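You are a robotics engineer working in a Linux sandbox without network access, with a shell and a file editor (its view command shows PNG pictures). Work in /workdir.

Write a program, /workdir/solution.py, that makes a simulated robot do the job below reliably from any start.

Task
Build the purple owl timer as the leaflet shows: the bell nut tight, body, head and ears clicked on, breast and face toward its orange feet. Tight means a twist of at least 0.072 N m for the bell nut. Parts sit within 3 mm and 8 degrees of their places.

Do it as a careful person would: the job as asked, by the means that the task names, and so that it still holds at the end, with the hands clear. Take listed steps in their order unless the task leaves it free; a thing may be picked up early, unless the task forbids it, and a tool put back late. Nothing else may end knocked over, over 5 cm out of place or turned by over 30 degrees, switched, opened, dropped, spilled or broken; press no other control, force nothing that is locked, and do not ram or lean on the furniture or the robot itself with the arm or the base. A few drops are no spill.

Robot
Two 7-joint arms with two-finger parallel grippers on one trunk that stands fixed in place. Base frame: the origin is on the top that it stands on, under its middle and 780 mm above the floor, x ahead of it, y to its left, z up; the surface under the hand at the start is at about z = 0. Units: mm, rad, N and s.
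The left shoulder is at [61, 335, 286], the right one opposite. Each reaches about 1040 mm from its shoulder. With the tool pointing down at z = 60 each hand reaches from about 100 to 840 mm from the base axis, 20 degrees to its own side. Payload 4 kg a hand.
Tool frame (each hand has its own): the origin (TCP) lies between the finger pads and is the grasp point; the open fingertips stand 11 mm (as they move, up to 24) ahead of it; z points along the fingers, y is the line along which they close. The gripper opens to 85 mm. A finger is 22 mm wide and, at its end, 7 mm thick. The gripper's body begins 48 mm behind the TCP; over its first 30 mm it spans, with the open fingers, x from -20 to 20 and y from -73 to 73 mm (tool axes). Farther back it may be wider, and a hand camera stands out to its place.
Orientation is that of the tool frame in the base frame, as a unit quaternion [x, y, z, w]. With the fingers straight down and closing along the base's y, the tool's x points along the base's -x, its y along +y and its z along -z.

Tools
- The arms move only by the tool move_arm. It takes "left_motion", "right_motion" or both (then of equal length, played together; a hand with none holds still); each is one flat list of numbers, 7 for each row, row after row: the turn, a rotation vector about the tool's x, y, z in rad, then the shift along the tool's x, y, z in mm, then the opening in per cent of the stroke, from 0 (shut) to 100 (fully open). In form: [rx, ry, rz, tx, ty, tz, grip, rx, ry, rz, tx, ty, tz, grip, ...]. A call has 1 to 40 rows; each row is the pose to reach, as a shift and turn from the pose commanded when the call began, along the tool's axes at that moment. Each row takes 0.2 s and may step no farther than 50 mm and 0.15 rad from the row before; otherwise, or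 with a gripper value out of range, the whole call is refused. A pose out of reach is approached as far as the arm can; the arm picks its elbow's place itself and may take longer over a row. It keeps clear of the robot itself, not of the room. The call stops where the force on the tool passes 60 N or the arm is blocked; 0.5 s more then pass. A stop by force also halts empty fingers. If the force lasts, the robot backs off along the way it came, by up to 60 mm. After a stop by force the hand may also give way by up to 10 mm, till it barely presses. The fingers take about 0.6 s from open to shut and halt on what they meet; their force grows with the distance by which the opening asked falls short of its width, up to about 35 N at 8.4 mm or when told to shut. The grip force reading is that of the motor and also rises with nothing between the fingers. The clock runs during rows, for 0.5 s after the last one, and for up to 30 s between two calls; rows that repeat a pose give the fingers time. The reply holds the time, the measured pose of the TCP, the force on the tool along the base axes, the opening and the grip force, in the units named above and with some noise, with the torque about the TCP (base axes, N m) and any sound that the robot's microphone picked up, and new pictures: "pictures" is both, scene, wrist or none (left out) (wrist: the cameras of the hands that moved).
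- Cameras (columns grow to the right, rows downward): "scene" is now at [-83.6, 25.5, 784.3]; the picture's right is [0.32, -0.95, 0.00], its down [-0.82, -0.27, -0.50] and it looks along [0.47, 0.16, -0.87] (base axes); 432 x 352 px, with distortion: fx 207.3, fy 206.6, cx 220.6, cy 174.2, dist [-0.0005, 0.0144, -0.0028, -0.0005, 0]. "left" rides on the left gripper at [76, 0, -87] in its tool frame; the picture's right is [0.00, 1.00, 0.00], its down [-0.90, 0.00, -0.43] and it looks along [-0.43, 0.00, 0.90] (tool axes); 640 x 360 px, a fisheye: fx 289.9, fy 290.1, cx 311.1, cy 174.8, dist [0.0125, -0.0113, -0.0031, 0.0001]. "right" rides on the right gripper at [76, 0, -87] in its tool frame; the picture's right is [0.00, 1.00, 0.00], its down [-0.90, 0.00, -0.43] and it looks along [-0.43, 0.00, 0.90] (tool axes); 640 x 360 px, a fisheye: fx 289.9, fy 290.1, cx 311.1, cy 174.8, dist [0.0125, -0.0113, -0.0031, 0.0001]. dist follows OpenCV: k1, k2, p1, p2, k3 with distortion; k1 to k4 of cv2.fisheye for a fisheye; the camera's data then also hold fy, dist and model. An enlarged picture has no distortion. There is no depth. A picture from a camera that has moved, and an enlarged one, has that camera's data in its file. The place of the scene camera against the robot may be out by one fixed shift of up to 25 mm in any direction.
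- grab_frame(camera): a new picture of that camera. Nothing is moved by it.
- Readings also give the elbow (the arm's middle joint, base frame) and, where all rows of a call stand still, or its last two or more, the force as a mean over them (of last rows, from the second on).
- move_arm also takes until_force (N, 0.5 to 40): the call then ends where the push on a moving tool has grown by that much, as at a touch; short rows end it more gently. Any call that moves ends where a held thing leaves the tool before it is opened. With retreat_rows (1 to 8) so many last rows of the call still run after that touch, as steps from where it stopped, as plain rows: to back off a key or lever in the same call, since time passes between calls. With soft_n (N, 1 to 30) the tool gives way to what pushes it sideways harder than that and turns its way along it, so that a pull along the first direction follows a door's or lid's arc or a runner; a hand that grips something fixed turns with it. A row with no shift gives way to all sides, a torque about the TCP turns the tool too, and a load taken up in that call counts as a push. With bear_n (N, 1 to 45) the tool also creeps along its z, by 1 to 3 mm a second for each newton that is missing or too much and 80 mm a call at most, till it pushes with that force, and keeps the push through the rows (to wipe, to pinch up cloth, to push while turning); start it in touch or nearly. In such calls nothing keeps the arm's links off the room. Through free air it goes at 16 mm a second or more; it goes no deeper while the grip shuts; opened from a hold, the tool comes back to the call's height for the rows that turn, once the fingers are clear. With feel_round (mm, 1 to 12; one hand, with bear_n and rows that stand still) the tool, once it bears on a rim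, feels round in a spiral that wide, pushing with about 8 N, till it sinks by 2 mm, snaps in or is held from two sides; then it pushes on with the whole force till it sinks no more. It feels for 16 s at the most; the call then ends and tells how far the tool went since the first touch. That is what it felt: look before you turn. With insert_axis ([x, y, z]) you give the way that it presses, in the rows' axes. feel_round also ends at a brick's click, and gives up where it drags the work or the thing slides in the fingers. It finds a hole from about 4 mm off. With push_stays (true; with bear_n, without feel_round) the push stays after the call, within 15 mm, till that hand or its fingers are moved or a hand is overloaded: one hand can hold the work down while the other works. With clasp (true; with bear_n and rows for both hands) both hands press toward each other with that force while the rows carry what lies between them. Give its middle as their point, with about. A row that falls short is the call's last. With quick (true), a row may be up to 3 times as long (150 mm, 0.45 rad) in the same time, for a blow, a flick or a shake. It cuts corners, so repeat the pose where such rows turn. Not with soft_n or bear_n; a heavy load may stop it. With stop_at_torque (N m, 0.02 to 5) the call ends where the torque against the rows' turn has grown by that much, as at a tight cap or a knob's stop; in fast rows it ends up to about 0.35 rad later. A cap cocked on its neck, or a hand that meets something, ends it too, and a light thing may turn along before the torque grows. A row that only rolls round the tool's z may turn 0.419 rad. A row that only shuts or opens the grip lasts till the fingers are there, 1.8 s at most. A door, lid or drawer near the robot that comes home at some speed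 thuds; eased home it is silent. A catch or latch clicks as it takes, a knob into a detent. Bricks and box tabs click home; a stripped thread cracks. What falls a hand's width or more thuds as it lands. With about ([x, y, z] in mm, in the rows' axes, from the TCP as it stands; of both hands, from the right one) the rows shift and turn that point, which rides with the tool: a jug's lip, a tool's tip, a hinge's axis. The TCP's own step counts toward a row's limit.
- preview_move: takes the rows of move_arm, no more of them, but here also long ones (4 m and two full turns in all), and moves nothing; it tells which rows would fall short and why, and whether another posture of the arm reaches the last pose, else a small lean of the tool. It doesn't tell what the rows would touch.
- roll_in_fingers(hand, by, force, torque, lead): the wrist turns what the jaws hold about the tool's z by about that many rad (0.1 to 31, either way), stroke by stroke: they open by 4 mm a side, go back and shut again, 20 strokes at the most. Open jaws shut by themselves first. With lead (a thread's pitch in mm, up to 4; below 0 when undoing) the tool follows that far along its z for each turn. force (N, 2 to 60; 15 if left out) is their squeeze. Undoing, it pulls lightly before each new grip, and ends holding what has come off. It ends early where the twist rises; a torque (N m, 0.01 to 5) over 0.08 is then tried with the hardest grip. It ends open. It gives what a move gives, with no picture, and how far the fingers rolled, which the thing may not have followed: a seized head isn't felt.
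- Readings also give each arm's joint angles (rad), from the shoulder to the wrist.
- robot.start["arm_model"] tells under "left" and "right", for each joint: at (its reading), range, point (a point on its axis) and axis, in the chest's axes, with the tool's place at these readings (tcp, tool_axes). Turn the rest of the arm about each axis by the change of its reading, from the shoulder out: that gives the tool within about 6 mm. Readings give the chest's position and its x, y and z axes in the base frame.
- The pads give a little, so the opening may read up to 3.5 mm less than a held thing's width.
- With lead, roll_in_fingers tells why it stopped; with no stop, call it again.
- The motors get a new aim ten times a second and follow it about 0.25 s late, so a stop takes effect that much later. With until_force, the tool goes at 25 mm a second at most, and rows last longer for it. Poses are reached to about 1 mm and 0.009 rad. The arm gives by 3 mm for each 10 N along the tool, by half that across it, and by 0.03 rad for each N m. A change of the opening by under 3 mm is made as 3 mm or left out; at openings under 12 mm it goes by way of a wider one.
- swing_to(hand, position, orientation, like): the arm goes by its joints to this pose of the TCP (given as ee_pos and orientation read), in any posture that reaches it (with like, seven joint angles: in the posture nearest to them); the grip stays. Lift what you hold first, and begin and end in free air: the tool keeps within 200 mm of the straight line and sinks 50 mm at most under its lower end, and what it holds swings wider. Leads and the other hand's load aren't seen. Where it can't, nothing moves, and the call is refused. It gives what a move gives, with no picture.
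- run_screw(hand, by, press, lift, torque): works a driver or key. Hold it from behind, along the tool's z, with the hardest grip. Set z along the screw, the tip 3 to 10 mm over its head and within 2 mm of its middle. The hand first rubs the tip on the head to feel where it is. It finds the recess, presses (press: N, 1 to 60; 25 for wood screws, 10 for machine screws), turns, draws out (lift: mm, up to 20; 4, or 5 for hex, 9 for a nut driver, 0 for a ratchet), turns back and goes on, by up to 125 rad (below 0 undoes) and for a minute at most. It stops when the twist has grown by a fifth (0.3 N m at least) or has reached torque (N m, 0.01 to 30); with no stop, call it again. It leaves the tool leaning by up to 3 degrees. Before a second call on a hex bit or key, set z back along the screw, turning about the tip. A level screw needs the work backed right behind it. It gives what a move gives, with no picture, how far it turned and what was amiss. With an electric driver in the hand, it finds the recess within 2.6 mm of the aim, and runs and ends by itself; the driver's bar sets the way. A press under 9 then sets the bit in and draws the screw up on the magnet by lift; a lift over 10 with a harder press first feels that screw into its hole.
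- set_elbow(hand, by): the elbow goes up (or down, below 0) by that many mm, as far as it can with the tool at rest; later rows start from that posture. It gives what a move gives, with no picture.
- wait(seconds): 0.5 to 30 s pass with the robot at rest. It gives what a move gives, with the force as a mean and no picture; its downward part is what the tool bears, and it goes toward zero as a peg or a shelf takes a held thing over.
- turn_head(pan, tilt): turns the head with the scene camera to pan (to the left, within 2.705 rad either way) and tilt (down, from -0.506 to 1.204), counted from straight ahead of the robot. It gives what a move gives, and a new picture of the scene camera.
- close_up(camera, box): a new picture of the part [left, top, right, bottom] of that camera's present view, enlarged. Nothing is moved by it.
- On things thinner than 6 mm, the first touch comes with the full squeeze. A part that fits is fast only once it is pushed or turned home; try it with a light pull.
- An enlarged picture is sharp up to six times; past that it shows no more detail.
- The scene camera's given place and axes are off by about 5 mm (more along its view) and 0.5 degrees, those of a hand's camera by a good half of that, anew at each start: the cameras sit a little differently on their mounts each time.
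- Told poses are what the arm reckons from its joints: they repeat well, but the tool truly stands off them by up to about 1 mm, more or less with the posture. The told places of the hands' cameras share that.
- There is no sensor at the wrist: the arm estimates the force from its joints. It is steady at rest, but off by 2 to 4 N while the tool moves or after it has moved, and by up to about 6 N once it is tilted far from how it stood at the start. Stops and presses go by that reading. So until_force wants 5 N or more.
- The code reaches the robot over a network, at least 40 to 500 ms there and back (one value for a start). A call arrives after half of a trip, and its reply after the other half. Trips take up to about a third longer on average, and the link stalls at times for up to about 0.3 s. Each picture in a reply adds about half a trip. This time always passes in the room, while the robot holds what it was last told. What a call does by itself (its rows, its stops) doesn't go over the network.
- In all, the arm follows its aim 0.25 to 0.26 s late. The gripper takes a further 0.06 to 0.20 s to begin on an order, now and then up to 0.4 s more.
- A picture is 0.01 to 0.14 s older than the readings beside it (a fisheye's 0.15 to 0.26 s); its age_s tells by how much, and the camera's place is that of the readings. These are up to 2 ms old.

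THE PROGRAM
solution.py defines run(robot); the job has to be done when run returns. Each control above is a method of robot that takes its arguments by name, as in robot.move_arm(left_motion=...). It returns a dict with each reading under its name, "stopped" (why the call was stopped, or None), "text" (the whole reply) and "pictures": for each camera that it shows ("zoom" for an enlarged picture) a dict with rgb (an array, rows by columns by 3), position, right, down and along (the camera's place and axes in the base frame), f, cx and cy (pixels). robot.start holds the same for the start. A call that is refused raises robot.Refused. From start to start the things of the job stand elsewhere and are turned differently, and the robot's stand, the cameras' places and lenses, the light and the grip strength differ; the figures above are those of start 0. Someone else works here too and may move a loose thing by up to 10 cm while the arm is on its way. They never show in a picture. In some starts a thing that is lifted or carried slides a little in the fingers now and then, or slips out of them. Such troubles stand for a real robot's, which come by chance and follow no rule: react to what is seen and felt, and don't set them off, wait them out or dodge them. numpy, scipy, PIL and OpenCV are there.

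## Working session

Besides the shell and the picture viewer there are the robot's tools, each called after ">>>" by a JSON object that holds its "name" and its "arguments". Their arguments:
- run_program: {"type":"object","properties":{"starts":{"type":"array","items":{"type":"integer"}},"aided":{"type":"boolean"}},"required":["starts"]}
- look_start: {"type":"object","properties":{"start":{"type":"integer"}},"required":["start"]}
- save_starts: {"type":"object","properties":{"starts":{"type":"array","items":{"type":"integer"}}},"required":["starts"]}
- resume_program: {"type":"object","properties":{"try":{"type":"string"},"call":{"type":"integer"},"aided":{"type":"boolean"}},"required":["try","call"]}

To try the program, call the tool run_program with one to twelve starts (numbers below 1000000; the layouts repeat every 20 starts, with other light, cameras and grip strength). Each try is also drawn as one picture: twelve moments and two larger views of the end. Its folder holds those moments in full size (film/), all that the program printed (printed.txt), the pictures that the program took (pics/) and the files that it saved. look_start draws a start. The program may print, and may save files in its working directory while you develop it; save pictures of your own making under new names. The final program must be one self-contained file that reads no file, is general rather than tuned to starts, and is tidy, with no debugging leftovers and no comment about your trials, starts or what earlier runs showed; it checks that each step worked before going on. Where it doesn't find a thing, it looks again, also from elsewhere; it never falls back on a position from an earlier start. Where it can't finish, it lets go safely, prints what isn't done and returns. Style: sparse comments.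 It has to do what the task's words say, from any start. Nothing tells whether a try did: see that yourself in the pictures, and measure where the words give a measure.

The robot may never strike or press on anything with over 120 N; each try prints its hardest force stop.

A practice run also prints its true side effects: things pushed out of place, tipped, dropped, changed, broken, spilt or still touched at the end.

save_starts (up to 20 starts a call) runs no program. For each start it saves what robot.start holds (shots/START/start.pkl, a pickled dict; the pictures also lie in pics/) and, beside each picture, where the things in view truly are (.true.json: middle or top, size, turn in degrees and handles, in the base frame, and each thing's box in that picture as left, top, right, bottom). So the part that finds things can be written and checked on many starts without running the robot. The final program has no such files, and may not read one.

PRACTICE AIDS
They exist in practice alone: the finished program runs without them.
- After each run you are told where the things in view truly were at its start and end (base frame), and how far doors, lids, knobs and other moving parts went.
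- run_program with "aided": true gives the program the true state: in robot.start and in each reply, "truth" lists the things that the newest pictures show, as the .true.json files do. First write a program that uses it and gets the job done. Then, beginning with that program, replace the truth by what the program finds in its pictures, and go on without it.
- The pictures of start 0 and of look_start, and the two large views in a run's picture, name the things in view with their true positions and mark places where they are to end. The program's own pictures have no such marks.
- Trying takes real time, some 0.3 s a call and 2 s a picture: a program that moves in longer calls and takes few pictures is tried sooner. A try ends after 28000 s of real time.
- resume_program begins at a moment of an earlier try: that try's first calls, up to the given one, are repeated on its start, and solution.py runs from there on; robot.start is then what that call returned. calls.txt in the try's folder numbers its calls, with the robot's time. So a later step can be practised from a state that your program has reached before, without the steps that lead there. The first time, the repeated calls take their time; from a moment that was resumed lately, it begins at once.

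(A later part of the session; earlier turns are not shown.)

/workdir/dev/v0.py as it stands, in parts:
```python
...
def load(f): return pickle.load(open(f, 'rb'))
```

```bash
cd /workdir && ls -la . src dev runs && cat src/a_core.py
```

```text
.:
total 44
drwxr-xr-x  8 agent agent 4096 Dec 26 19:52 .
drwxr-xr-x 22 root  root  4096 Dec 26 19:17 ..
drwxr-xr-x  2 agent agent 4096 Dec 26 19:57 dev
drwxr-xr-x  2 agent agent 4096 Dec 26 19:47 pics
drwxr-xr-x 10 agent agent 4096 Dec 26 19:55 runs
drwxr-xr-x 22 agent agent 4096 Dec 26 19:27 shots
-rw-r--r--  1 agent agent 4145 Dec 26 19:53 solution.py
drwxr-xr-x  2 agent agent 4096 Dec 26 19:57 src
drwxr-xr-x  3 agent agent 4096 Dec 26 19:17 start0
-rw-r--r--  1 agent agent  499 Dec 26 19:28 tab.py

dev:
total 64
drwxr-xr-x 2 agent agent 4096 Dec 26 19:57 .
drwxr-xr-x 8 agent agent 4096 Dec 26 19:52 ..
-rw-r--r-- 1 agent agent 2260 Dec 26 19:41 cal0.py
-rw-r--r-- 1 agent agent 1623 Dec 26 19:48 cal1.py
-rw-r--r-- 1 agent agent 2189 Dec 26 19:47 fing.py
-rw-r--r-- 1 agent agent  286 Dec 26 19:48 fix006.pkl
-rw-r--r-- 1 agent agent 1529 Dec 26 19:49 g1.py
-rw-r--r-- 1 agent agent 5289 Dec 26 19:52 g2.py
-rw-r--r-- 1 agent agent 5021 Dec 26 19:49 geo.py
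-rw-r--r-- 1 agent agent 2864 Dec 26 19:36 lib0.py
-rw-r--r-- 1 agent agent  582 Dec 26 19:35 mont.py
-rw-r--r-- 1 agent agent  770 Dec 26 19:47 mount.py
-rw-r--r-- 1 agent agent 1868 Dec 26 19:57 t1.py
-rw-r--r-- 1 agent agent 2093 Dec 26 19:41 v0.py

runs:
total 40
drwxr-xr-x 10 agent agent 4096 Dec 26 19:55 .
drwxr-xr-x  8 agent agent 4096 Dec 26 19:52 ..
drwxr-xr-x  3 agent agent 4096 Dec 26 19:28 002_start1
drwxr-xr-x  4 agent agent 4096 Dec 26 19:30 003_start0
drwxr-xr-x  4 agent agent 4096 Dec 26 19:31 004_start0
drwxr-xr-x  4 agent agent 4096 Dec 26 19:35 005_start0
drwxr-xr-x  4 agent agent 4096 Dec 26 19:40 006_start0
drwxr-xr-x  4 agent agent 4096 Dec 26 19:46 007_start0
drwxr-xr-x  4 agent agent 4096 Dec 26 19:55 008_start0
drwxr-xr-x  4 agent agent 4096 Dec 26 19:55 008_start2

src:
total 28
drwxr-xr-x 2 agent agent 4096 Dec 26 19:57 .
drwxr-xr-x 8 agent agent 4096 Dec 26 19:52 ..
-rw-r--r-- 1 agent agent 9612 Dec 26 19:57 a_core.py
-rw-r--r-- 1 agent agent 6529 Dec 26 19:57 b_view.py
"""Builds the purple owl timer. Units are mm and rad; poses are 4 x 4 matrices."""
import itertools

import cv2
import numpy as np
from scipy import ndimage
from scipy.spatial.transform import Rotation

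X, Y, Z = np.eye(3)
norm = np.linalg.norm


class Trouble(Exception):
    pass


def pose(p=(0, 0, 0), turn=(0, 0, 0)):
    T = np.eye(4)
    T[:3, :3] = Rotation.from_rotvec(np.array(turn, float)).as_matrix()
    T[:3, 3] = p
    return T


def inv(T):
    out = np.eye(4)
    out[:3, :3] = T[:3, :3].T
    out[:3, 3] = -T[:3, :3].T @ T[:3, 3]
    return out


def apply(T, points):
    return np.asarray(points, float) @ T[:3, :3].T + T[:3, 3]


def turn_of(T):
    return Rotation.from_matrix(T[:3, :3]).as_rotvec()


def yaw_of(T):
    return np.arctan2(-T[0, 1], T[1, 1])


def lean_of(T):
    return np.arccos(np.clip(T[2, 2], -1, 1))


def wrap(a):
    return (a + np.pi) % (2 * np.pi) - np.pi


def raised(T, height):
    return pose(height * Z) @ T


def unit(v):
    return v / (norm(v, axis=-1, keepdims=True) + 1e-12)


# ---------------------------------------------------------------- shapes

class Shape:
    """A part's edges and solids in its own frame: z up from its foot, x toward the owl's back."""

    def __init__(self):
        self.points, self.tangents, self.lathes, self.prisms = [], [], [], []

    def ring(self, centre, r, axis=Z):
        a = np.linspace(0, 2 * np.pi, int(np.clip(5 * r, 20, 90)), endpoint=False)[:, None]
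        u = unit(np.cross(axis, X if axis[2] else Z))
        v = np.cross(axis, u)
        self.points.append(centre + r * (np.cos(a) * u + np.sin(a) * v))
        self.tangents.append(np.cos(a) * v - np.sin(a) * u)
        return self

    def line(self, *corners):
        for a, b in itertools.pairwise(np.array(corners, float)):
            n = int(max(2, norm(b - a) / 1.5))
            self.points.append(a + (np.arange(n)[:, None] + 1) / (n + 1) * (b - a))
            self.tangents.append(np.tile(unit(b - a), (n, 1)))
        return self

    def lathe(self, profile, rings=(), outlines=(), at=(0, 0, 0)):
        profile, at = np.array(profile, float), np.array(at, float)
        self.lathes.append((profile, outlines, at))
        for i in rings:
            self.ring(at + profile[i, 1] * Z, profile[i, 0])
        return self

    def prism(self, corners, y0, y1):
        """A convex solid: anticlockwise (x, z) corners, drawn out along y."""
        c = np.array(corners, float)
        d = unit(np.roll(c, -1, 0) - c)
        normals = np.vstack([np.c_[d[:, 1], 0 * d[:, 0], -d[:, 0]], Y, -Y])
        offsets = np.r_[d[:, 1] * c[:, 0] - d[:, 0] * c[:, 1], max(y0, y1), -min(y0, y1)]
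        self.prisms.append((normals, offsets))
        return self

    def box(self, x0, x1, y0, y1, z0, z1):
        return self.prism([(x0, z0), (x1, z0), (x1, z1), (x0, z1)], y0, y1)

    def hides(self, points, eye):
        ray = unit(eye - points)
        hidden = np.zeros(len(points), bool)
        for profile, _, at in self.lathes:
            q = (points - at)[:, None] + ray[:, None] * np.r_[0.5, 1:12, 12:170:2.5][:, None]
            r, z = np.hypot(q[..., 0], q[..., 1]), q[..., 2]
            near = (r < profile[:, 0].max()) & (z > profile[:, 1].min()) & (z < profile[:, 1].max())
            r, z, inside = r[near], z[near], np.zeros(near.sum(), bool)
            for (r0, z0), (r1, z1) in zip(profile, np.roll(profile, -1, 0)):
                if z0 != z1:
                    inside ^= ((z0 > z) != (z1 > z)) & (r < r0 + (z - z0) * (r1 - r0) / (z1 - z0))
            hidden[np.nonzero(near)[0][inside]] = True
        for normals, offsets in self.prisms:
            rate = ray @ normals.T + 1e-12
            t = (offsets - 0.1 - points @ normals.T) / rate
            hidden |= np.where(rate < 0, t, 0.3).max(1) < np.where(rate > 0, t, 1e3).min(1)
        return hidden

    def edges(self, eye):
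        points, tangents = list(self.points), list(self.tangents)
        for profile, outlines, at in self.lathes:
            for first, last in outlines:
                for p, t in outline(profile[first:last + 1], eye - at):
                    points.append(at + p)
                    tangents.append(t)
        points, tangents = np.concatenate(points), np.concatenate(tangents)
        seen = ~self.hides(points, eye)
        return points[seen], tangents[seen]


def outline(profile, eye):
    """The two silhouette lines of a smooth surface of revolution."""
    r, z = profile.T
    middles = (z[1:] + z[:-1]) / 2
    heights = np.linspace(z[0], z[-1], 400)
    radii = np.interp(heights, z, r)
    slopes = np.interp(heights, middles, np.diff(r) / np.diff(z))
    cos = (radii + slopes * (eye[2] - heights)) / (np.hypot(eye[0], eye[1]) + 1e-9)
    ok = abs(cos) < 1
    if ok.sum() < 3:
        return
    for side in (1, -1):
        a = np.arctan2(eye[1], eye[0]) + side * np.arccos(cos[ok])
        points = np.c_[radii[ok] * np.cos(a), radii[ok] * np.sin(a), heights[ok]]
        steps = np.cross(np.diff(points, axis=0), unit(eye - points[1:]))
        pick = 1 + np.nonzero(np.diff(np.floor(np.cumsum(norm(steps, axis=1)) / 1.2 + 0.5)))[0]
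        normals = np.c_[np.cos(a), np.sin(a), -slopes[ok]][pick]
        yield points[pick], unit(np.cross(normals, eye - points[pick]))


PINS = {"red": (18.7, 15.8), "white": (23.5, 0.0), "gold": (15.0, -16.9)}
PLATE, POST_TOP, PIN_TOP = 22.0, 60.0, 42.0


def base_shape():
    s = Shape().lathe([(0, 0), (38, 0), (38, 16), (34, 16), (34, 20.5), (32.5, PLATE), (3, PLATE),
                       (3, 58.5), (2, POST_TOP), (0, POST_TOP)], [2, 3, 4, 5, 8], [(1, 2), (6, 7)])
    for x, y in PINS.values():
        s.ring(np.array([x, y, PLATE + 0.1]), 5.2)
        s.lathe([(0, PLATE), (1.8, PLATE), (1.8, 40), (0.8, PIN_TOP), (0, PIN_TOP)], [], [(1, 2)], (x, y, 0))
    for side in (1, -1):
        s.line((-39, 4.2 * side, 4), (-50, 4.2 * side, 4), (-50, 18 * side, 4))
    return s


def sleeve_shape(radius, height, bore, mouth, teeth=0):
    foot = [(teeth, 0), (teeth, 3.2), (radius, 3.2)] if teeth else [(radius, 0)]
    n = len(foot)
    profile = [(bore, 0), *foot, (radius, height - 0.6), (radius - 0.6, height), (mouth, height),
               (bore, height - mouth + bore)]
    return Shape().lathe(profile, [n, n + 1, n + 3, n + 4], [(n, n + 1)])


def bridge_shape():
    s = sleeve_shape(8.5, 12, 3.4, 4.65)
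    for x, y in PINS.values():
        s.lathe([(2.5, 0), (5.5, 0), (5.5, 2.6), (5.1, 3), (3.6, 3), (2.5, 1.9)], [1, 2, 4, 5], [], (x, y, 0))
        along = unit(np.array([x, y, 0]))
        for side in (2.5, -2.5):
            edge = side * np.cross(Z, along) + 2.5 * Z
            s.line(edge + 9 * along, edge + (x, y, 0) - 5.5 * along)
    return s


def bell_shape():
    return Shape().lathe([(3.35, 8.4), (19, 5), (19, 0), (21, 0), (21, 6), (17.3, 8.6), (12, 10), (3.35, 10)],
                         [3, 4, 6, 7], [(3, 4)])


def body_shape():
    s = Shape().lathe([(34.5, 0), (38.1, 0), (39.6, 10), (39.3, 20), (37.2, 31), (32.6, 42), (27, 51), (27, 60),
                       (23.4, 60), (21.1, 56.2), (21.1, 50)], [1, 7, 8, 9], [(1, 6), (6, 7)])
    for k in (1, -1):
        s.box(-8.9, 8.9, 39 * k, 50.8 * k, 13.2, 24.5)
        for z in (13.2, 24.5):
            s.line((-8.9, 39 * k, z), (-8.9, 50.8 * k, z), (8.9, 50.8 * k, z), (8.9, 39 * k, z))
        s.line(*[(x, y * k, 24.5) for x, y in ((-6.3, 41.1), (-6.3, 48.1), (6.3, 48.1), (6.3, 41.1), (-6.3, 41.1))])
        for x in (-8.9, 8.9):
            s.line((x, 50.8 * k, 13.2), (x, 50.8 * k, 24.5))
    return s


def head_shape():
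    s = Shape().lathe([(0, 0), (20.5, 0), (20.5, 6), (25, 6), (27.5, 12), (28.1, 19), (28, 26), (26.6, 32),
                       (22.5, 38), (0, 38)], [8], [(3, 8)])
    for k in (1, -1):
        s.lathe([(0, 38), (3, 38), (3, 42), (2, 44), (0, 44)], [1, 3], [(1, 2)], (0, 13.5 * k, 0))
        for r in (11.1, 6.1):
            s.ring(np.array([-26.2, 11.95 * k, 21.8]), r, np.array([-0.913, 0.408 * k, 0]))
    return s


def wing_shape():
    corners = [(-6, 10), (6, 10), (13, 20), (12, 32), (0, 46.4), (-12, 32), (-13, 20)]
    s = Shape().prism(corners, -3, 3)
    for y in (-3, 3):
        s.line(*[(x, y, z) for x, z in corners[1:] + corners[:1]])
    for x, z in corners[2:]:
        for dy in (-0.5, 0, 0.5):
            s.line((x, dy - 2.5, z), (x, dy + 2.5, z))
    return s


def ear_shape():
    return Shape().lathe([(0, 0), (6.9, 0), (6.9, 7.5), (6.1, 11), (4.1, 15), (1, 20), (0, 20)],
                         [1, 2, 5], [(1, 2), (2, 5)])


def fingertip(width):
    """How far the fingertips stand ahead of the TCP at this opening."""
    return np.sqrt(57.15 ** 2 - (width / 2 - 5.7) ** 2) - 32.8


def finger_boxes(width):
    """(half x, y from, y to, z from, z to) for the finger on the tool's +y side."""
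    y, z = width / 2, fingertip(width)
    return [(11, y, y + 6.7, z - 37.5, z), (8, y + 6.7, y + 15, z - 30, z - 12),
            (14, y + 6.7, y + 22, z - 42, z - 30), (19.5, y + 0.5, y + 33, z - 80, z - 39)]


def finger_shape(width):
    s, tip = Shape(), fingertip(width)
    for k in (1, -1):
        for x, y0, y1, z0, z1 in finger_boxes(width):
            s.box(-x, x, k * y0, k * y1, z0, z1)
        y = width / 2 + 0.05
        for out in (1.53, 6.6):
            s.line((10.85, k * (y + out), tip - 4), (10.85, k * (y + out), tip - 34))
        s.line((6, k * y, tip), (-6, k * y, tip)).line((-10.85, k * y, tip - 4), (-10.85, k * y, tip - 21))
        for x, back in ((10.85, 37.25), (9.58, 1.27)) * 3:
            s.line((x, k * (y + 1.5), tip - back), (x, k * (y + 6.5), tip - back))
    return s
```

```bash
cd /workdir && cat src/b_view.py && cat dev/t1.py && cat dev/lib0.py
```

```text
# ---------------------------------------------------------------- fitting shapes to pictures

def camera_of(picture):
    T = pose(picture["position"])
    T[:3, :3] = Rotation.from_matrix(np.c_[picture["right"], picture["down"], picture["along"]]).as_matrix()
    return T


class View:
    """An undistorted picture with its camera's pose and the things that may block the sight."""

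    def __init__(self, picture, camera, tool, width):
        self.rgb, self.f = picture["rgb"], picture["f"]
        self.centre = np.array([picture["cx"], picture["cy"]])
        self.camera, self.tool, self.width = camera, tool, width
        self.blockers = [(finger_shape(width), tool)]
        logs = np.log(cv2.GaussianBlur(self.rgb.astype(np.float32), (0, 0), 0.9) + 15)
        self.tones = np.dstack([0.6 * logs.mean(2), logs[..., 0] - logs[..., 1], logs[..., 1] - logs[..., 2]])
        self.tensors = {}

    def project(self, points):
        q = (points - self.camera[:3, 3]) @ self.camera[:3, :3]
        return self.centre + self.f * q[..., :2] / np.maximum(q[..., 2:], 1)

    def inside(self, uv):
        return ((uv > 3) & (uv < np.array(self.rgb.shape[1::-1]) - 4)).all(-1)

    def scale(self, T):
        return self.f / norm(T[:3, 3] - self.camera[:3, 3])

    def blocked(self, points):
        hidden = ~self.inside(self.project(points))
        for shape, T in self.blockers:
            hidden |= shape.hides(apply(inv(T), points), apply(inv(T), self.camera[:3, 3]))
        return hidden

    def edges(self, shape, T):
        points, tangents = shape.edges(apply(inv(T), self.camera[:3, 3]))
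        seen = ~self.blocked(apply(T, points))
        return points[seen], tangents[seen]

    def draw(self, poses, points, tangents):
        """Pixels and pixel normals of edge samples, for one pose or a stack of them."""
        turn = np.swapaxes(poses[..., :3, :3], -1, -2)
        world = points @ turn + poses[..., None, :3, 3]
        uv = self.project(world)
        return uv, unit(self.project(world + 0.05 * tangents @ turn) - uv)[..., ::-1] * (1, -1)

    def support(self, uv, normals, blur):
        """0 to 1 for each sample: how clearly the picture has an edge there that runs the same way."""
        blur = round(float(np.clip(blur, 0.8, 6)), 1)
        if blur not in self.tensors:
            smooth = cv2.GaussianBlur(self.tones, (0, 0), blur)
            gx, gy = (cv2.Sobel(smooth, -1, *d) * (blur + 0.5) / 8 for d in ((1, 0), (0, 1)))
            self.tensors[blur] = np.dstack([(gx * gx).sum(2), 2 * (gx * gy).sum(2), (gy * gy).sum(2)])
        ok = self.inside(uv)
        u, v = np.moveaxis(np.rint(uv * ok[..., None]).astype(int), -1, 0)
        xx, xy, yy = np.moveaxis(self.tensors[blur][v, u], -1, 0)
        across = abs(xx * normals[..., 0] ** 2 + xy * normals[..., 0] * normals[..., 1] + yy * normals[..., 1] ** 2)
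        across, along = np.sqrt(across), np.sqrt(abs(xx + yy - across))
        return ok * np.maximum(across - 1.5 * along, 0) / (across + 0.02)

    def offsets(self, uv, normals, reach):
        """Distance along each normal to the best edge within reach, and its weight."""
        steps = np.arange(-reach - 1.5, reach + 1.51, 0.5)
        q = (uv[:, None] + steps[:, None] * normals[:, None]).astype(np.float32)
        line = cv2.remap(self.tones, q[..., 0], q[..., 1], cv2.INTER_LINEAR, borderMode=cv2.BORDER_REPLICATE)
        slope, steps = norm(line[:, 4:] - line[:, :-4], axis=2), steps[2:-2]
        k = np.clip(np.argmax(slope * np.exp(-0.5 * (steps / reach) ** 2), 1), 1, len(steps) - 2)
        a, b, c = (slope[np.arange(len(k)), k + i] for i in (-1, 0, 1))
        shift = np.clip(0.5 * (a - c) / np.minimum(a - 2 * b + c, -1e-6), -1, 1)
        return steps[k] + 0.5 * shift, np.minimum(b / 0.12, 1) * ((b >= a) & (b >= c))


def nudged(frame, twists, T):
    """T moved by twists (shift, turn) that are given in frame."""
    twists = np.asarray(twists, float)
    moves = np.zeros(twists.shape[:-1] + (4, 4))
    moves[..., :3, :3] = Rotation.from_rotvec(twists[..., 3:]).as_matrix()
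    moves[..., :3, 3], moves[..., 3, 3] = twists[..., :3], 1
    return frame @ moves @ inv(frame) @ T


def refine(view, samples, T, frame, spread, start, reaches):
    twist, free = np.array(start, float), np.nonzero(spread)[0]
    prior = np.diag(1 / np.asarray(spread, float)[free] ** 2)
    for reach in reaches:
        trials = twist + np.vstack([np.zeros(6), 1e-4 * np.eye(6)[free]])
        uv, normals = view.draw(nudged(frame, trials, T), *samples)
        jacobian = ((uv[1:] - uv[0]) * normals[0]).sum(2).T / 1e-4
        offsets, weights = view.offsets(uv[0], normals[0], reach)
        step = np.zeros(len(free))
        for _ in range(5):
            w = weights / (1 + ((offsets - jacobian @ step) / (0.35 * reach)) ** 2)
            step = np.linalg.solve(jacobian.T * w @ jacobian + prior, jacobian.T * w @ offsets - prior @ twist[free])
        twist[free] += step
    return nudged(frame, twist, T)


def match(view, shape, T, blur=1.0):
    samples = view.edges(shape, T)
    return view.support(*view.draw(T, *samples), blur).mean() if len(samples[0]) >= 15 else 0.0


def fit(view, shape, T, span, spread, frame=None, step=0.5, tries=3):
    """Searches +-span around T, then refines; both are twists in frame. Returns the pose and its match."""
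    frame = T if frame is None else frame
    samples = view.edges(shape, T)
    if len(samples[0]) < 15:
        return T, 0.0
    size = max(norm(apply(inv(frame) @ T, samples[0]), axis=1).mean(), 5)
    steps = np.r_[[step] * 3, [step / size] * 3]
    grid = np.array(list(itertools.product(*[d * np.arange(-int(s / d), int(s / d) + 1) for s, d in zip(span, steps)])))
    few = [a[::1 + len(a) // 160] for a in samples]
    blur = 0.45 * step * view.scale(T)
    scores = np.concatenate([view.support(*view.draw(nudged(frame, part, T), *few), blur).mean(1)
                             for part in np.array_split(grid, 1 + len(grid) // 1500)])
    best = T, 0.0
    for _ in range(tries):
        if scores.max() <= 0:
            break
        start = grid[np.argmax(scores)]
        scores[(abs(grid - start) < 2.5 * steps).all(1)] = 0
        samples = view.edges(shape, nudged(frame, start, T))
        if len(samples[0]) >= 15:
            reach = float(np.clip(round(2.5 * blur), 3, 8))
            found = refine(view, samples, T, frame, spread, start, (reach, reach, 3, 2, 2))
            best = max(best, (found, match(view, shape, found)), key=lambda b: b[1])
    return best
import pickle,glob,time
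exec(open('src/a_core.py').read()+open('src/b_view.py').read())
np.set_printoptions(precision=3, suppress=True, linewidth=170)
t=np.arcsin(0.4305)
M=np.array([[0,-np.cos(t),-np.sin(t)],[1,0,0],[0,-np.sin(t),np.cos(t)]])
MP={'r':np.array([76.3,0,-87.7]),'l':np.array([76.3,0,-85.6])}
MT={}
for side in 'rl':
    told=pose(MP[side]); told[:3,:3]=M
    for g in (100,25,60):
        p=pickle.load(open(f'runs/007_start0/fin_{side}_{g}.pkl','rb'))
        v=View(p,told,np.eye(4),p['w']); v.blockers=[]
        s=finger_shape(p['w']); s.prisms=[]
        t0=time.time()
        T,sc=fit(v,s,np.eye(4),(8,8,0,0,0,0),(4,4,4,.006,.006,.006),frame=told,step=.7,tries=4)
        D=inv(told)@inv(T)@told
        print(side,g,turn_of(D)*1000,D[:3,3],'at tip',apply(inv(T),[0,0,24]),round(sc,2),round(time.time()-t0,2))
        MT[side]=(told,inv(T)@told)
SH=dict(base=(base_shape(),[345,62]),gold=(sleeve_shape(6,13,2.2,3.15,9.5),[195,222]),white=(sleeve_shape(6,13,2.2,3.15,8.5),[195,277]),barrel=(sleeve_shape(11,13,3.4,4.3,12.5),[205,12]),
 bridge=(bridge_shape(),[205,-73]),bell=(bell_shape(),[275,247]),nut=(sleeve_shape(8.8,11,3.2,4.1),[275,327]),body=(body_shape(),[375,297]),head=(head_shape(),[380,176]),wing=(wing_shape(),[385,-33]),ear=(ear_shape(),[305,-43]))
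for n,(s,c) in SH.items():
    for f in sorted(glob.glob(f'runs/006_start0/{n}_?_*.pkl')):
        p=pickle.load(open(f,'rb')); side=f.split('/')[-1].split('_')[1]; told,m=MT[side]
        tool=camera_of(p)@inv(told); v=View(p,tool@m,tool,85); t0=time.time()
        yw=n in('base','bridge','body','head','wing')
        T,sc=fit(v,s,pose([c[0]+3,c[1]-2,36],[0,0,.05*yw]),(6,6,0,0,0,.1*yw),(9,9,3*(n=='base'),0,0,.3*yw),step=1 if n in('base','body','head') else .5)
        print(f[16:-4].ljust(20),T[:3,3]-[*c,36],round(np.degrees(yaw_of(T)),2),round(sc,2),round(time.time()-t0,2))
import pickle
import numpy as np
import cv2
from scipy.spatial.transform import Rotation as Rot

DOWN = np.diag([-1.0, 1.0, -1.0])
CAM = np.array([76.0, 0.0, -87.0])


def rz(a):
    return Rot.from_rotvec([0, 0, a]).as_matrix()


def ry(a):
    return Rot.from_rotvec([0, a, 0]).as_matrix()


def rx(a):
    return Rot.from_rotvec([a, 0, 0]).as_matrix()


class Arm:
    def __init__(self, robot, side):
        self.robot, self.side = robot, side
        self.last = robot.start
        self.p = self.pos.copy()
        self.R = self.rot.copy()
        self.grip = min(100.0, self.width / 0.85)

    pos = property(lambda s: np.array(s.last[s.side + "_ee_pos"], float))
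    rot = property(lambda s: Rot.from_quat(s.last[s.side + "_orientation"]).as_matrix())
    width = property(lambda s: s.last[s.side + "_width"])
    force = property(lambda s: np.array(s.last[s.side + "_ft_force"], float))

    def go(self, p=None, R=None, grip=None, step=40.0, hold=0, **kw):
        p = self.p if p is None else np.asarray(p, float)
        R = self.R if R is None else R
        grip = self.grip if grip is None else grip
        d = self.R.T @ (p - self.p)
        w = Rot.from_matrix(self.R.T @ R).as_rotvec()
        n = int(max(1, np.ceil(np.linalg.norm(d) / step), np.ceil(np.linalg.norm(w) / 0.13)))
        rows = [[*(w * k / n), *(d * k / n), grip] for k in range(1, n + 1)]
        rows += [rows[-1]] * hold
        kw.setdefault("pictures", "none")
        self.last = self.robot.move_arm(**{self.side + "_motion": [float(x) for r in rows for x in r]}, **kw)
        self.p, self.R, self.grip = p.copy(), R.copy(), grip
        if self.last["stopped"] or np.linalg.norm(self.pos - p) > 2.5:
            print("stopped", self.last["stopped"], self.pos - p, self.last["text"].split("\n")[0])
            self.p, self.R = self.pos, self.rot
        return self.last


def save(name, pic):
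    cv2.imwrite(name + ".png", pic["rgb"][:, :, ::-1])
    pickle.dump(pic, open(name + ".pkl", "wb"))


def project(pic, P):
    P = np.atleast_2d(P) - pic["position"]
    x, y, z = P @ pic["right"], P @ pic["down"], P @ pic["along"]
    if pic.get("model") == "fisheye":
        r = np.hypot(x, y) + 1e-9
        t = np.arctan2(r, z)
        k = pic["dist"]
        td = t * (1 + k[0] * t**2 + k[1] * t**4 + k[2] * t**6 + k[3] * t**8)
        return np.stack([pic["cx"] + pic["f"] * td * x / r, pic["cy"] + pic["fy"] * td * y / r], -1)
    return np.stack([pic["cx"] + pic["f"] * x / z, pic["cy"] + pic["f"] * y / z], -1)


def view_pose(P, yaw, lean, dist):
    R = rz(yaw) @ DOWN @ ry(np.radians(25.4) - lean)
    look = R @ np.array([-0.43, 0, 0.903])
    cam = np.asarray(P, float) - dist * look
    return cam - R @ CAM, R


def zoom(robot, side, half):
    return robot.close_up(camera=side, box=[311 - half, 175 - half, 311 + half, 175 + half])["pictures"]["zoom"]
```

View /workdir/start0/pics/000_scene.png

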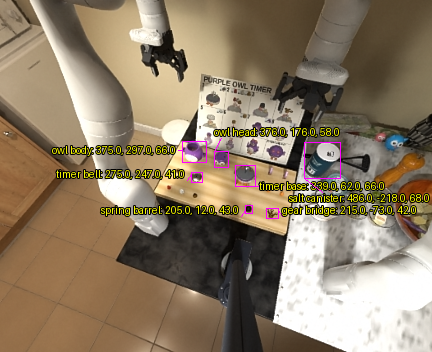

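```bash
cd /workdir && cat solution.py && ls shots/0 shots/0/pics runs/006_start0 runs/007_start0 runs/008_start0 && cat shots/0/pics/000_scene.json && python -c "
import json
d=json.load(open('shots/0/pics/000_scene.true.json'))
print(json.dumps(d)[:6000])"
```

```text
import pickle
import numpy as np
import cv2
from scipy.spatial.transform import Rotation as Rot

DOWN = np.diag([-1.0, 1.0, -1.0])
CAM = np.array([76.0, 0.0, -87.0])


def rz(a):
    return Rot.from_rotvec([0, 0, a]).as_matrix()


def ry(a):
    return Rot.from_rotvec([0, a, 0]).as_matrix()


def rx(a):
    return Rot.from_rotvec([a, 0, 0]).as_matrix()


class Arm:
    def __init__(self, robot, side):
        self.robot, self.side = robot, side
        self.last = robot.start
        self.p = self.pos.copy()
        self.R = self.rot.copy()
        self.grip = min(100.0, self.width / 0.85)

    pos = property(lambda s: np.array(s.last[s.side + "_ee_pos"], float))
    rot = property(lambda s: Rot.from_quat(s.last[s.side + "_orientation"]).as_matrix())
    width = property(lambda s: s.last[s.side + "_width"])
    force = property(lambda s: np.array(s.last[s.side + "_ft_force"], float))

    def go(self, p=None, R=None, grip=None, step=40.0, hold=0, **kw):
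        p = self.p if p is None else np.asarray(p, float)
        R = self.R if R is None else R
        grip = self.grip if grip is None else grip
        d = self.R.T @ (p - self.p)
        w = Rot.from_matrix(self.R.T @ R).as_rotvec()
        n = int(max(1, np.ceil(np.linalg.norm(d) / step), np.ceil(np.linalg.norm(w) / 0.13)))
        rows = [[*(w * k / n), *(d * k / n), grip] for k in range(1, n + 1)]
        rows += [rows[-1]] * hold
        kw.setdefault("pictures", "none")
        self.last = self.robot.move_arm(**{self.side + "_motion": [float(x) for r in rows for x in r]}, **kw)
        self.p, self.R, self.grip = p.copy(), R.copy(), grip
        if self.last["stopped"] or np.linalg.norm(self.pos - p) > 2.5:
            print("stopped", self.last["stopped"], self.pos - p, self.last["text"].split("\n")[0])
            self.p, self.R = self.pos, self.rot
        return self.last


def save(name, pic):
    cv2.imwrite(name + ".png", pic["rgb"][:, :, ::-1])
    pickle.dump(pic, open(name + ".pkl", "wb"))


def project(pic, P):
    P = np.atleast_2d(P) - pic["position"]
    x, y, z = P @ pic["right"], P @ pic["down"], P @ pic["along"]
    if pic.get("model") == "fisheye":
        r = np.hypot(x, y) + 1e-9
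        t = np.arctan2(r, z)
        k = pic["dist"]
        td = t * (1 + k[0] * t**2 + k[1] * t**4 + k[2] * t**6 + k[3] * t**8)
        return np.stack([pic["cx"] + pic["f"] * td * x / r, pic["cy"] + pic["fy"] * td * y / r], -1)
    return np.stack([pic["cx"] + pic["f"] * x / z, pic["cy"] + pic["f"] * y / z], -1)


def view_pose(P, yaw, lean, dist):
    R = rz(yaw) @ DOWN @ ry(np.radians(25.4) - lean)
    look = R @ np.array([-0.43, 0, 0.903])
    cam = np.asarray(P, float) - dist * look
    return cam - R @ CAM, R


def zoom(robot, side, half):
    return robot.close_up(camera=side, box=[311 - half, 175 - half, 311 + half, 175 + half])["pictures"]["zoom"]

def run(robot):
    np.set_printoptions(precision=2, suppress=True)
    L, R = Arm(robot, "left"), Arm(robot, "right")
    L.go([400, 520, 330])
    R.go([260, 60, 200], rz(-1.2) @ DOWN, grip=20)
    z = robot.close_up(camera="scene", box=[190, 90, 310, 220])
    print({k: v for k, v in z.items() if k != "pictures"})
    def e(tag):
        print(tag, R.pos - R.p, 1000 * Rot.from_matrix(R.R.T @ R.rot).as_rotvec(), R.force, R.last["t"])
    e("arrive")
    for k in range(2):
        R.last = robot.wait(seconds=0.5); e("wait")
    for k in range(2):
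        R.go(); e("null")
    for d in ([0.3, 0, 0], [0.3, 0, 0], [0, 0.3, 0], [0, 0, -10], [0, 0, -10], [0, 0, -10], [1, 0, 0], [0, 0, -3], [0, 0, -3], [30, 0, 0], [0, 0, -10]):
        R.go(R.p + d); e(str(d))
    for k in range(3):
        R.go(R.p + [0, 0, -8], step=2, until_force=8); e("guard")
    rows = []
    for p in ([195, 222, 100], [195, 332, 100], [195, 332, 62], [195, 432, 62]):
        rows += [0, 0, 0, *(R.R.T @ (np.array(p) - R.p)), 20]
    print(robot.preview_move(right_motion=[float(x) for x in rows]))
    print(robot.preview_move(right_motion=[0, 0, -2.5, 0, 0, 0, 20]))
    print(robot.preview_move(right_motion=[0, 0, 4.0, 0, 0, 0, 20]))
    print([a for a in dir(robot) if not a.startswith("_")])
runs/006_start0:
barrel_r_-90_25.pkl
barrel_r_-90_25.png
barrel_r_-90_62.pkl
barrel_r_-90_62.png
base_l_-135_24.pkl
base_l_-135_24.png
base_l_-180_25.pkl
base_l_-180_25.png
base_l_-225_25.pkl
base_l_-225_25.png
base_l_-270_25.pkl
base_l_-270_25.png
base_l_-270_5.pkl
base_l_-270_5.png
base_l_-315_25.pkl
base_l_-315_25.png
base_l_-90_0.pkl
base_l_-90_0.png
base_l_-90_25.pkl
base_l_-90_25.png
base_r_-135_25.pkl
base_r_-135_25.png
base_r_-180_25.pkl
base_r_-180_25.png
base_r_-45_25.pkl
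base_r_-45_25.png
base_r_-90_25.pkl
base_r_-90_25.png
base_r_-90_5.pkl
base_r_-90_5.png
base_r_0_0.pkl
base_r_0_0.png
base_r_0_25.pkl
base_r_0_25.png
base_r_0_55.pkl
base_r_0_55.png
base_r_35_24.pkl
base_r_35_24.png
bell_l_-150_25.pkl
bell_l_-150_25.png
bell_l_-90_0.pkl
bell_l_-90_0.png
bell_r_60_30.pkl
bell_r_60_30.png
bell_r_60_62.pkl
bell_r_60_62.png
body_l_-150_25.pkl
body_l_-150_25.png
body_l_-90_0.pkl
body_l_-90_0.png
body_r_30_62.pkl
body_r_30_62.png
bridge_r_-90_25.pkl
bridge_r_-90_25.png
bridge_r_-90_62.pkl
bridge_r_-90_62.png
calls.txt
ear_r_-90_25.pkl
ear_r_-90_25.png
ear_r_-90_62.pkl
ear_r_-90_62.png
film
film.png
gold_r_60_30.pkl
gold_r_60_30.png
gold_r_60_62.pkl
gold_r_60_62.png
head_l_-150_25.pkl
head_l_-150_25.png
head_l_-90_0.pkl
head_l_-90_0.png
head_r_10_62.pkl
head_r_10_62.png
nut_l_-150_25.pkl
nut_l_-150_25.png
nut_l_-90_0.pkl
nut_l_-90_0.png
nut_r_60_30.pkl
nut_r_60_30.png
nut_r_60_62.pkl
nut_r_60_62.png
pics
printed.txt
red_r_60_30.pkl
red_r_60_30.png
red_r_60_62.pkl
red_r_60_62.png
solution.py
white_r_60_30.pkl
white_r_60_30.png
white_r_60_62.pkl
white_r_60_62.png
wing_r_-90_25.pkl
wing_r_-90_25.png
wing_r_-90_62.pkl
wing_r_-90_62.png

runs/007_start0:
calls.txt
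film
film.png
fin_l_0.pkl
fin_l_0.png
fin_l_100.pkl
fin_l_100.png
fin_l_25.pkl
fin_l_25.png
fin_l_60.pkl
fin_l_60.png
fin_r_0.pkl
fin_r_0.png
fin_r_100.pkl
fin_r_100.png
fin_r_25.pkl
fin_r_25.png
fin_r_60.pkl
fin_r_60.png
pics
printed.txt
solution.py

runs/008_start0:
calls.txt
film
film.png
pics
printed.txt
solution.py

shots/0:
pics
start.pkl

shots/0/pics:
000_left.json
000_left.png
000_left.true.json
000_right.json
000_right.png
000_right.true.json
000_scene.json
000_scene.png
000_scene.true.json
{"position": [-83.6, 25.5, 784.3], "right": [0.3165, -0.9486, 0.0], "down": [-0.8237, -0.2749, -0.496], "along": [0.4705, 0.157, -0.8683], "f": 207.3, "cx": 220.6, "cy": 174.2, "fy": 206.6, "dist": [-0.0005, 0.0144, -0.0028, -0.0005, 0], "model": "radial", "age_s": 0.093}{"time_s": 0.0, "things": [{"name": "gold gear", "centre": [195.0, 222.0, 43.0], "size": [19.0, 18.0, 13.0], "yaw": -90.0, "tilt": 0, "foot_top_z": [36.0, 49.0]}, {"name": "white gear", "centre": [195.0, 277.0, 43.0], "size": [17.0, 16.0, 13.0], "yaw": -90.0, "tilt": 0, "foot_top_z": [36.0, 49.0]}, {"name": "red gear", "centre": [195.0, 332.0, 43.0], "size": [15.0, 14.0, 13.0], "yaw": -90.0, "tilt": 0, "foot_top_z": [36.0, 49.0]}, {"name": "spring barrel", "centre": [205.0, 12.0, 43.0], "size": [25.0, 24.0, 13.0], "yaw": -90.0, "tilt": 0, "foot_top_z": [36.0, 49.0], "box": [245, 205, 252, 213]}, {"name": "gear bridge", "centre": [215.0, -73.0, 42.0], "size": [44.0, 37.0, 12.0], "yaw": -90.0, "tilt": 0, "foot_top_z": [36.0, 48.0], "box": [266, 208, 278, 218]}, {"name": "timer bell", "centre": [275.0, 247.0, 41.0], "size": [43.0, 43.0, 10.0], "yaw": -90.0, "tilt": 0, "foot_top_z": [36.0, 46.0], "box": [191, 172, 202, 182]}, {"name": "owl wing", "centre": [385.0, -93.0, 59.0], "size": [6.0, 26.0, 46.0], "yaw":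 -90.0, "tilt": 0, "foot_top_z": [36.0, 82.0]}, {"name": "owl wing", "centre": [385.0, -33.0, 59.0], "size": [6.0, 26.0, 46.0], "yaw": -90.0, "tilt": 0, "foot_top_z": [36.0, 82.0]}, {"name": "bell nut", "centre": [275.0, 327.0, 42.0], "size": [18.0, 18.0, 11.0], "yaw": -90.0, "tilt": 0, "foot_top_z": [36.0, 47.0]}, {"name": "owl body", "centre": [375.0, 297.0, 66.0], "size": [102.0, 79.0, 60.0], "yaw": -90.0, "tilt": 0, "foot_top_z": [36.0, 96.0], "box": [182, 141, 206, 162]}, {"name": "owl head", "centre": [376.0, 176.0, 58.0], "size": [56.0, 64.0, 44.0], "yaw": -90.0, "tilt": 0, "foot_top_z": [36.0, 80.0], "box": [214, 151, 228, 167]}, {"name": "ear tuft", "centre": [305.0, -43.0, 46.0], "size": [14.0, 13.0, 20.0], "yaw": -90.0, "tilt": 0, "foot_top_z": [36.0, 56.0]}, {"name": "ear tuft", "centre": [305.0, -95.0, 46.0], "size": [14.0, 13.0, 20.0], "yaw": -90.0, "tilt": 0, "foot_top_z": [36.0, 56.0]}, {"name": "salt spout flap", "centre": [471.0, -221.0, 137.0], "handles": [[464.0, -221.0, 138.0]], "moves": "turns", "axis": [-0.05, 1.0, 0.0], "pivot": [484.0, -220.0, 136.0], "now": -0.0, "shut_open": [0.0, 55.0]}, {"name": "timer base", "centre": [339.0, 62.0, 66.0], "size": [76.0, 88.0, 60.0], "yaw": -90.0, "tilt": 0, "foot_top_z": [36.0, 96.0], "box": [235, 165, 255, 186]}, {"name": "salt canister", "centre": [486.0, -218.0, 68.0], "size": [85.0, 85.0, 136.0], "yaw": -43.0, "tilt": 0, "foot_top_z": [0.0, 136.0], "box": [304, 142, 340, 178]}]}
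```

```bash
cd /workdir && cat dev/mont.py && cd runs/006_start0 && python ../../dev/mont.py /tmp/m1.png 4 400 base_r_-90_25.png base_r_0_55.png bridge_r_-90_62.png bell_r_60_62.png nut_r_60_62.png body_l_-150_25.png head_r_10_62.png wing_r_-90_62.png ear_r_-90_62.png gold_r_60_62.png barrel_r_-90_62.png ../007_start0/fin_r_60.png
```

```text
import sys
from PIL import Image, ImageDraw
out, cols, size = sys.argv[1], int(sys.argv[2]), int(sys.argv[3])
fs = sys.argv[4:]
ims=[Image.open(f).convert('RGB') for f in fs]
h=max(int(i.height*size/i.width) for i in ims)
W = Image.new('RGB', (size*cols, h*((len(fs)+cols-1)//cols)))
for k, (f,im) in enumerate(zip(fs,ims)):
    im = im.resize((size, int(im.height*size/im.width)), Image.LANCZOS)
    ImageDraw.Draw(im).text((3, 3), '/'.join(f.split('/')[-3:]).replace('runs/','').replace('pics/','')[:-4], fill='yellow')
    W.paste(im, (size*(k % cols), h*(k//cols)))
W.save(out)
```

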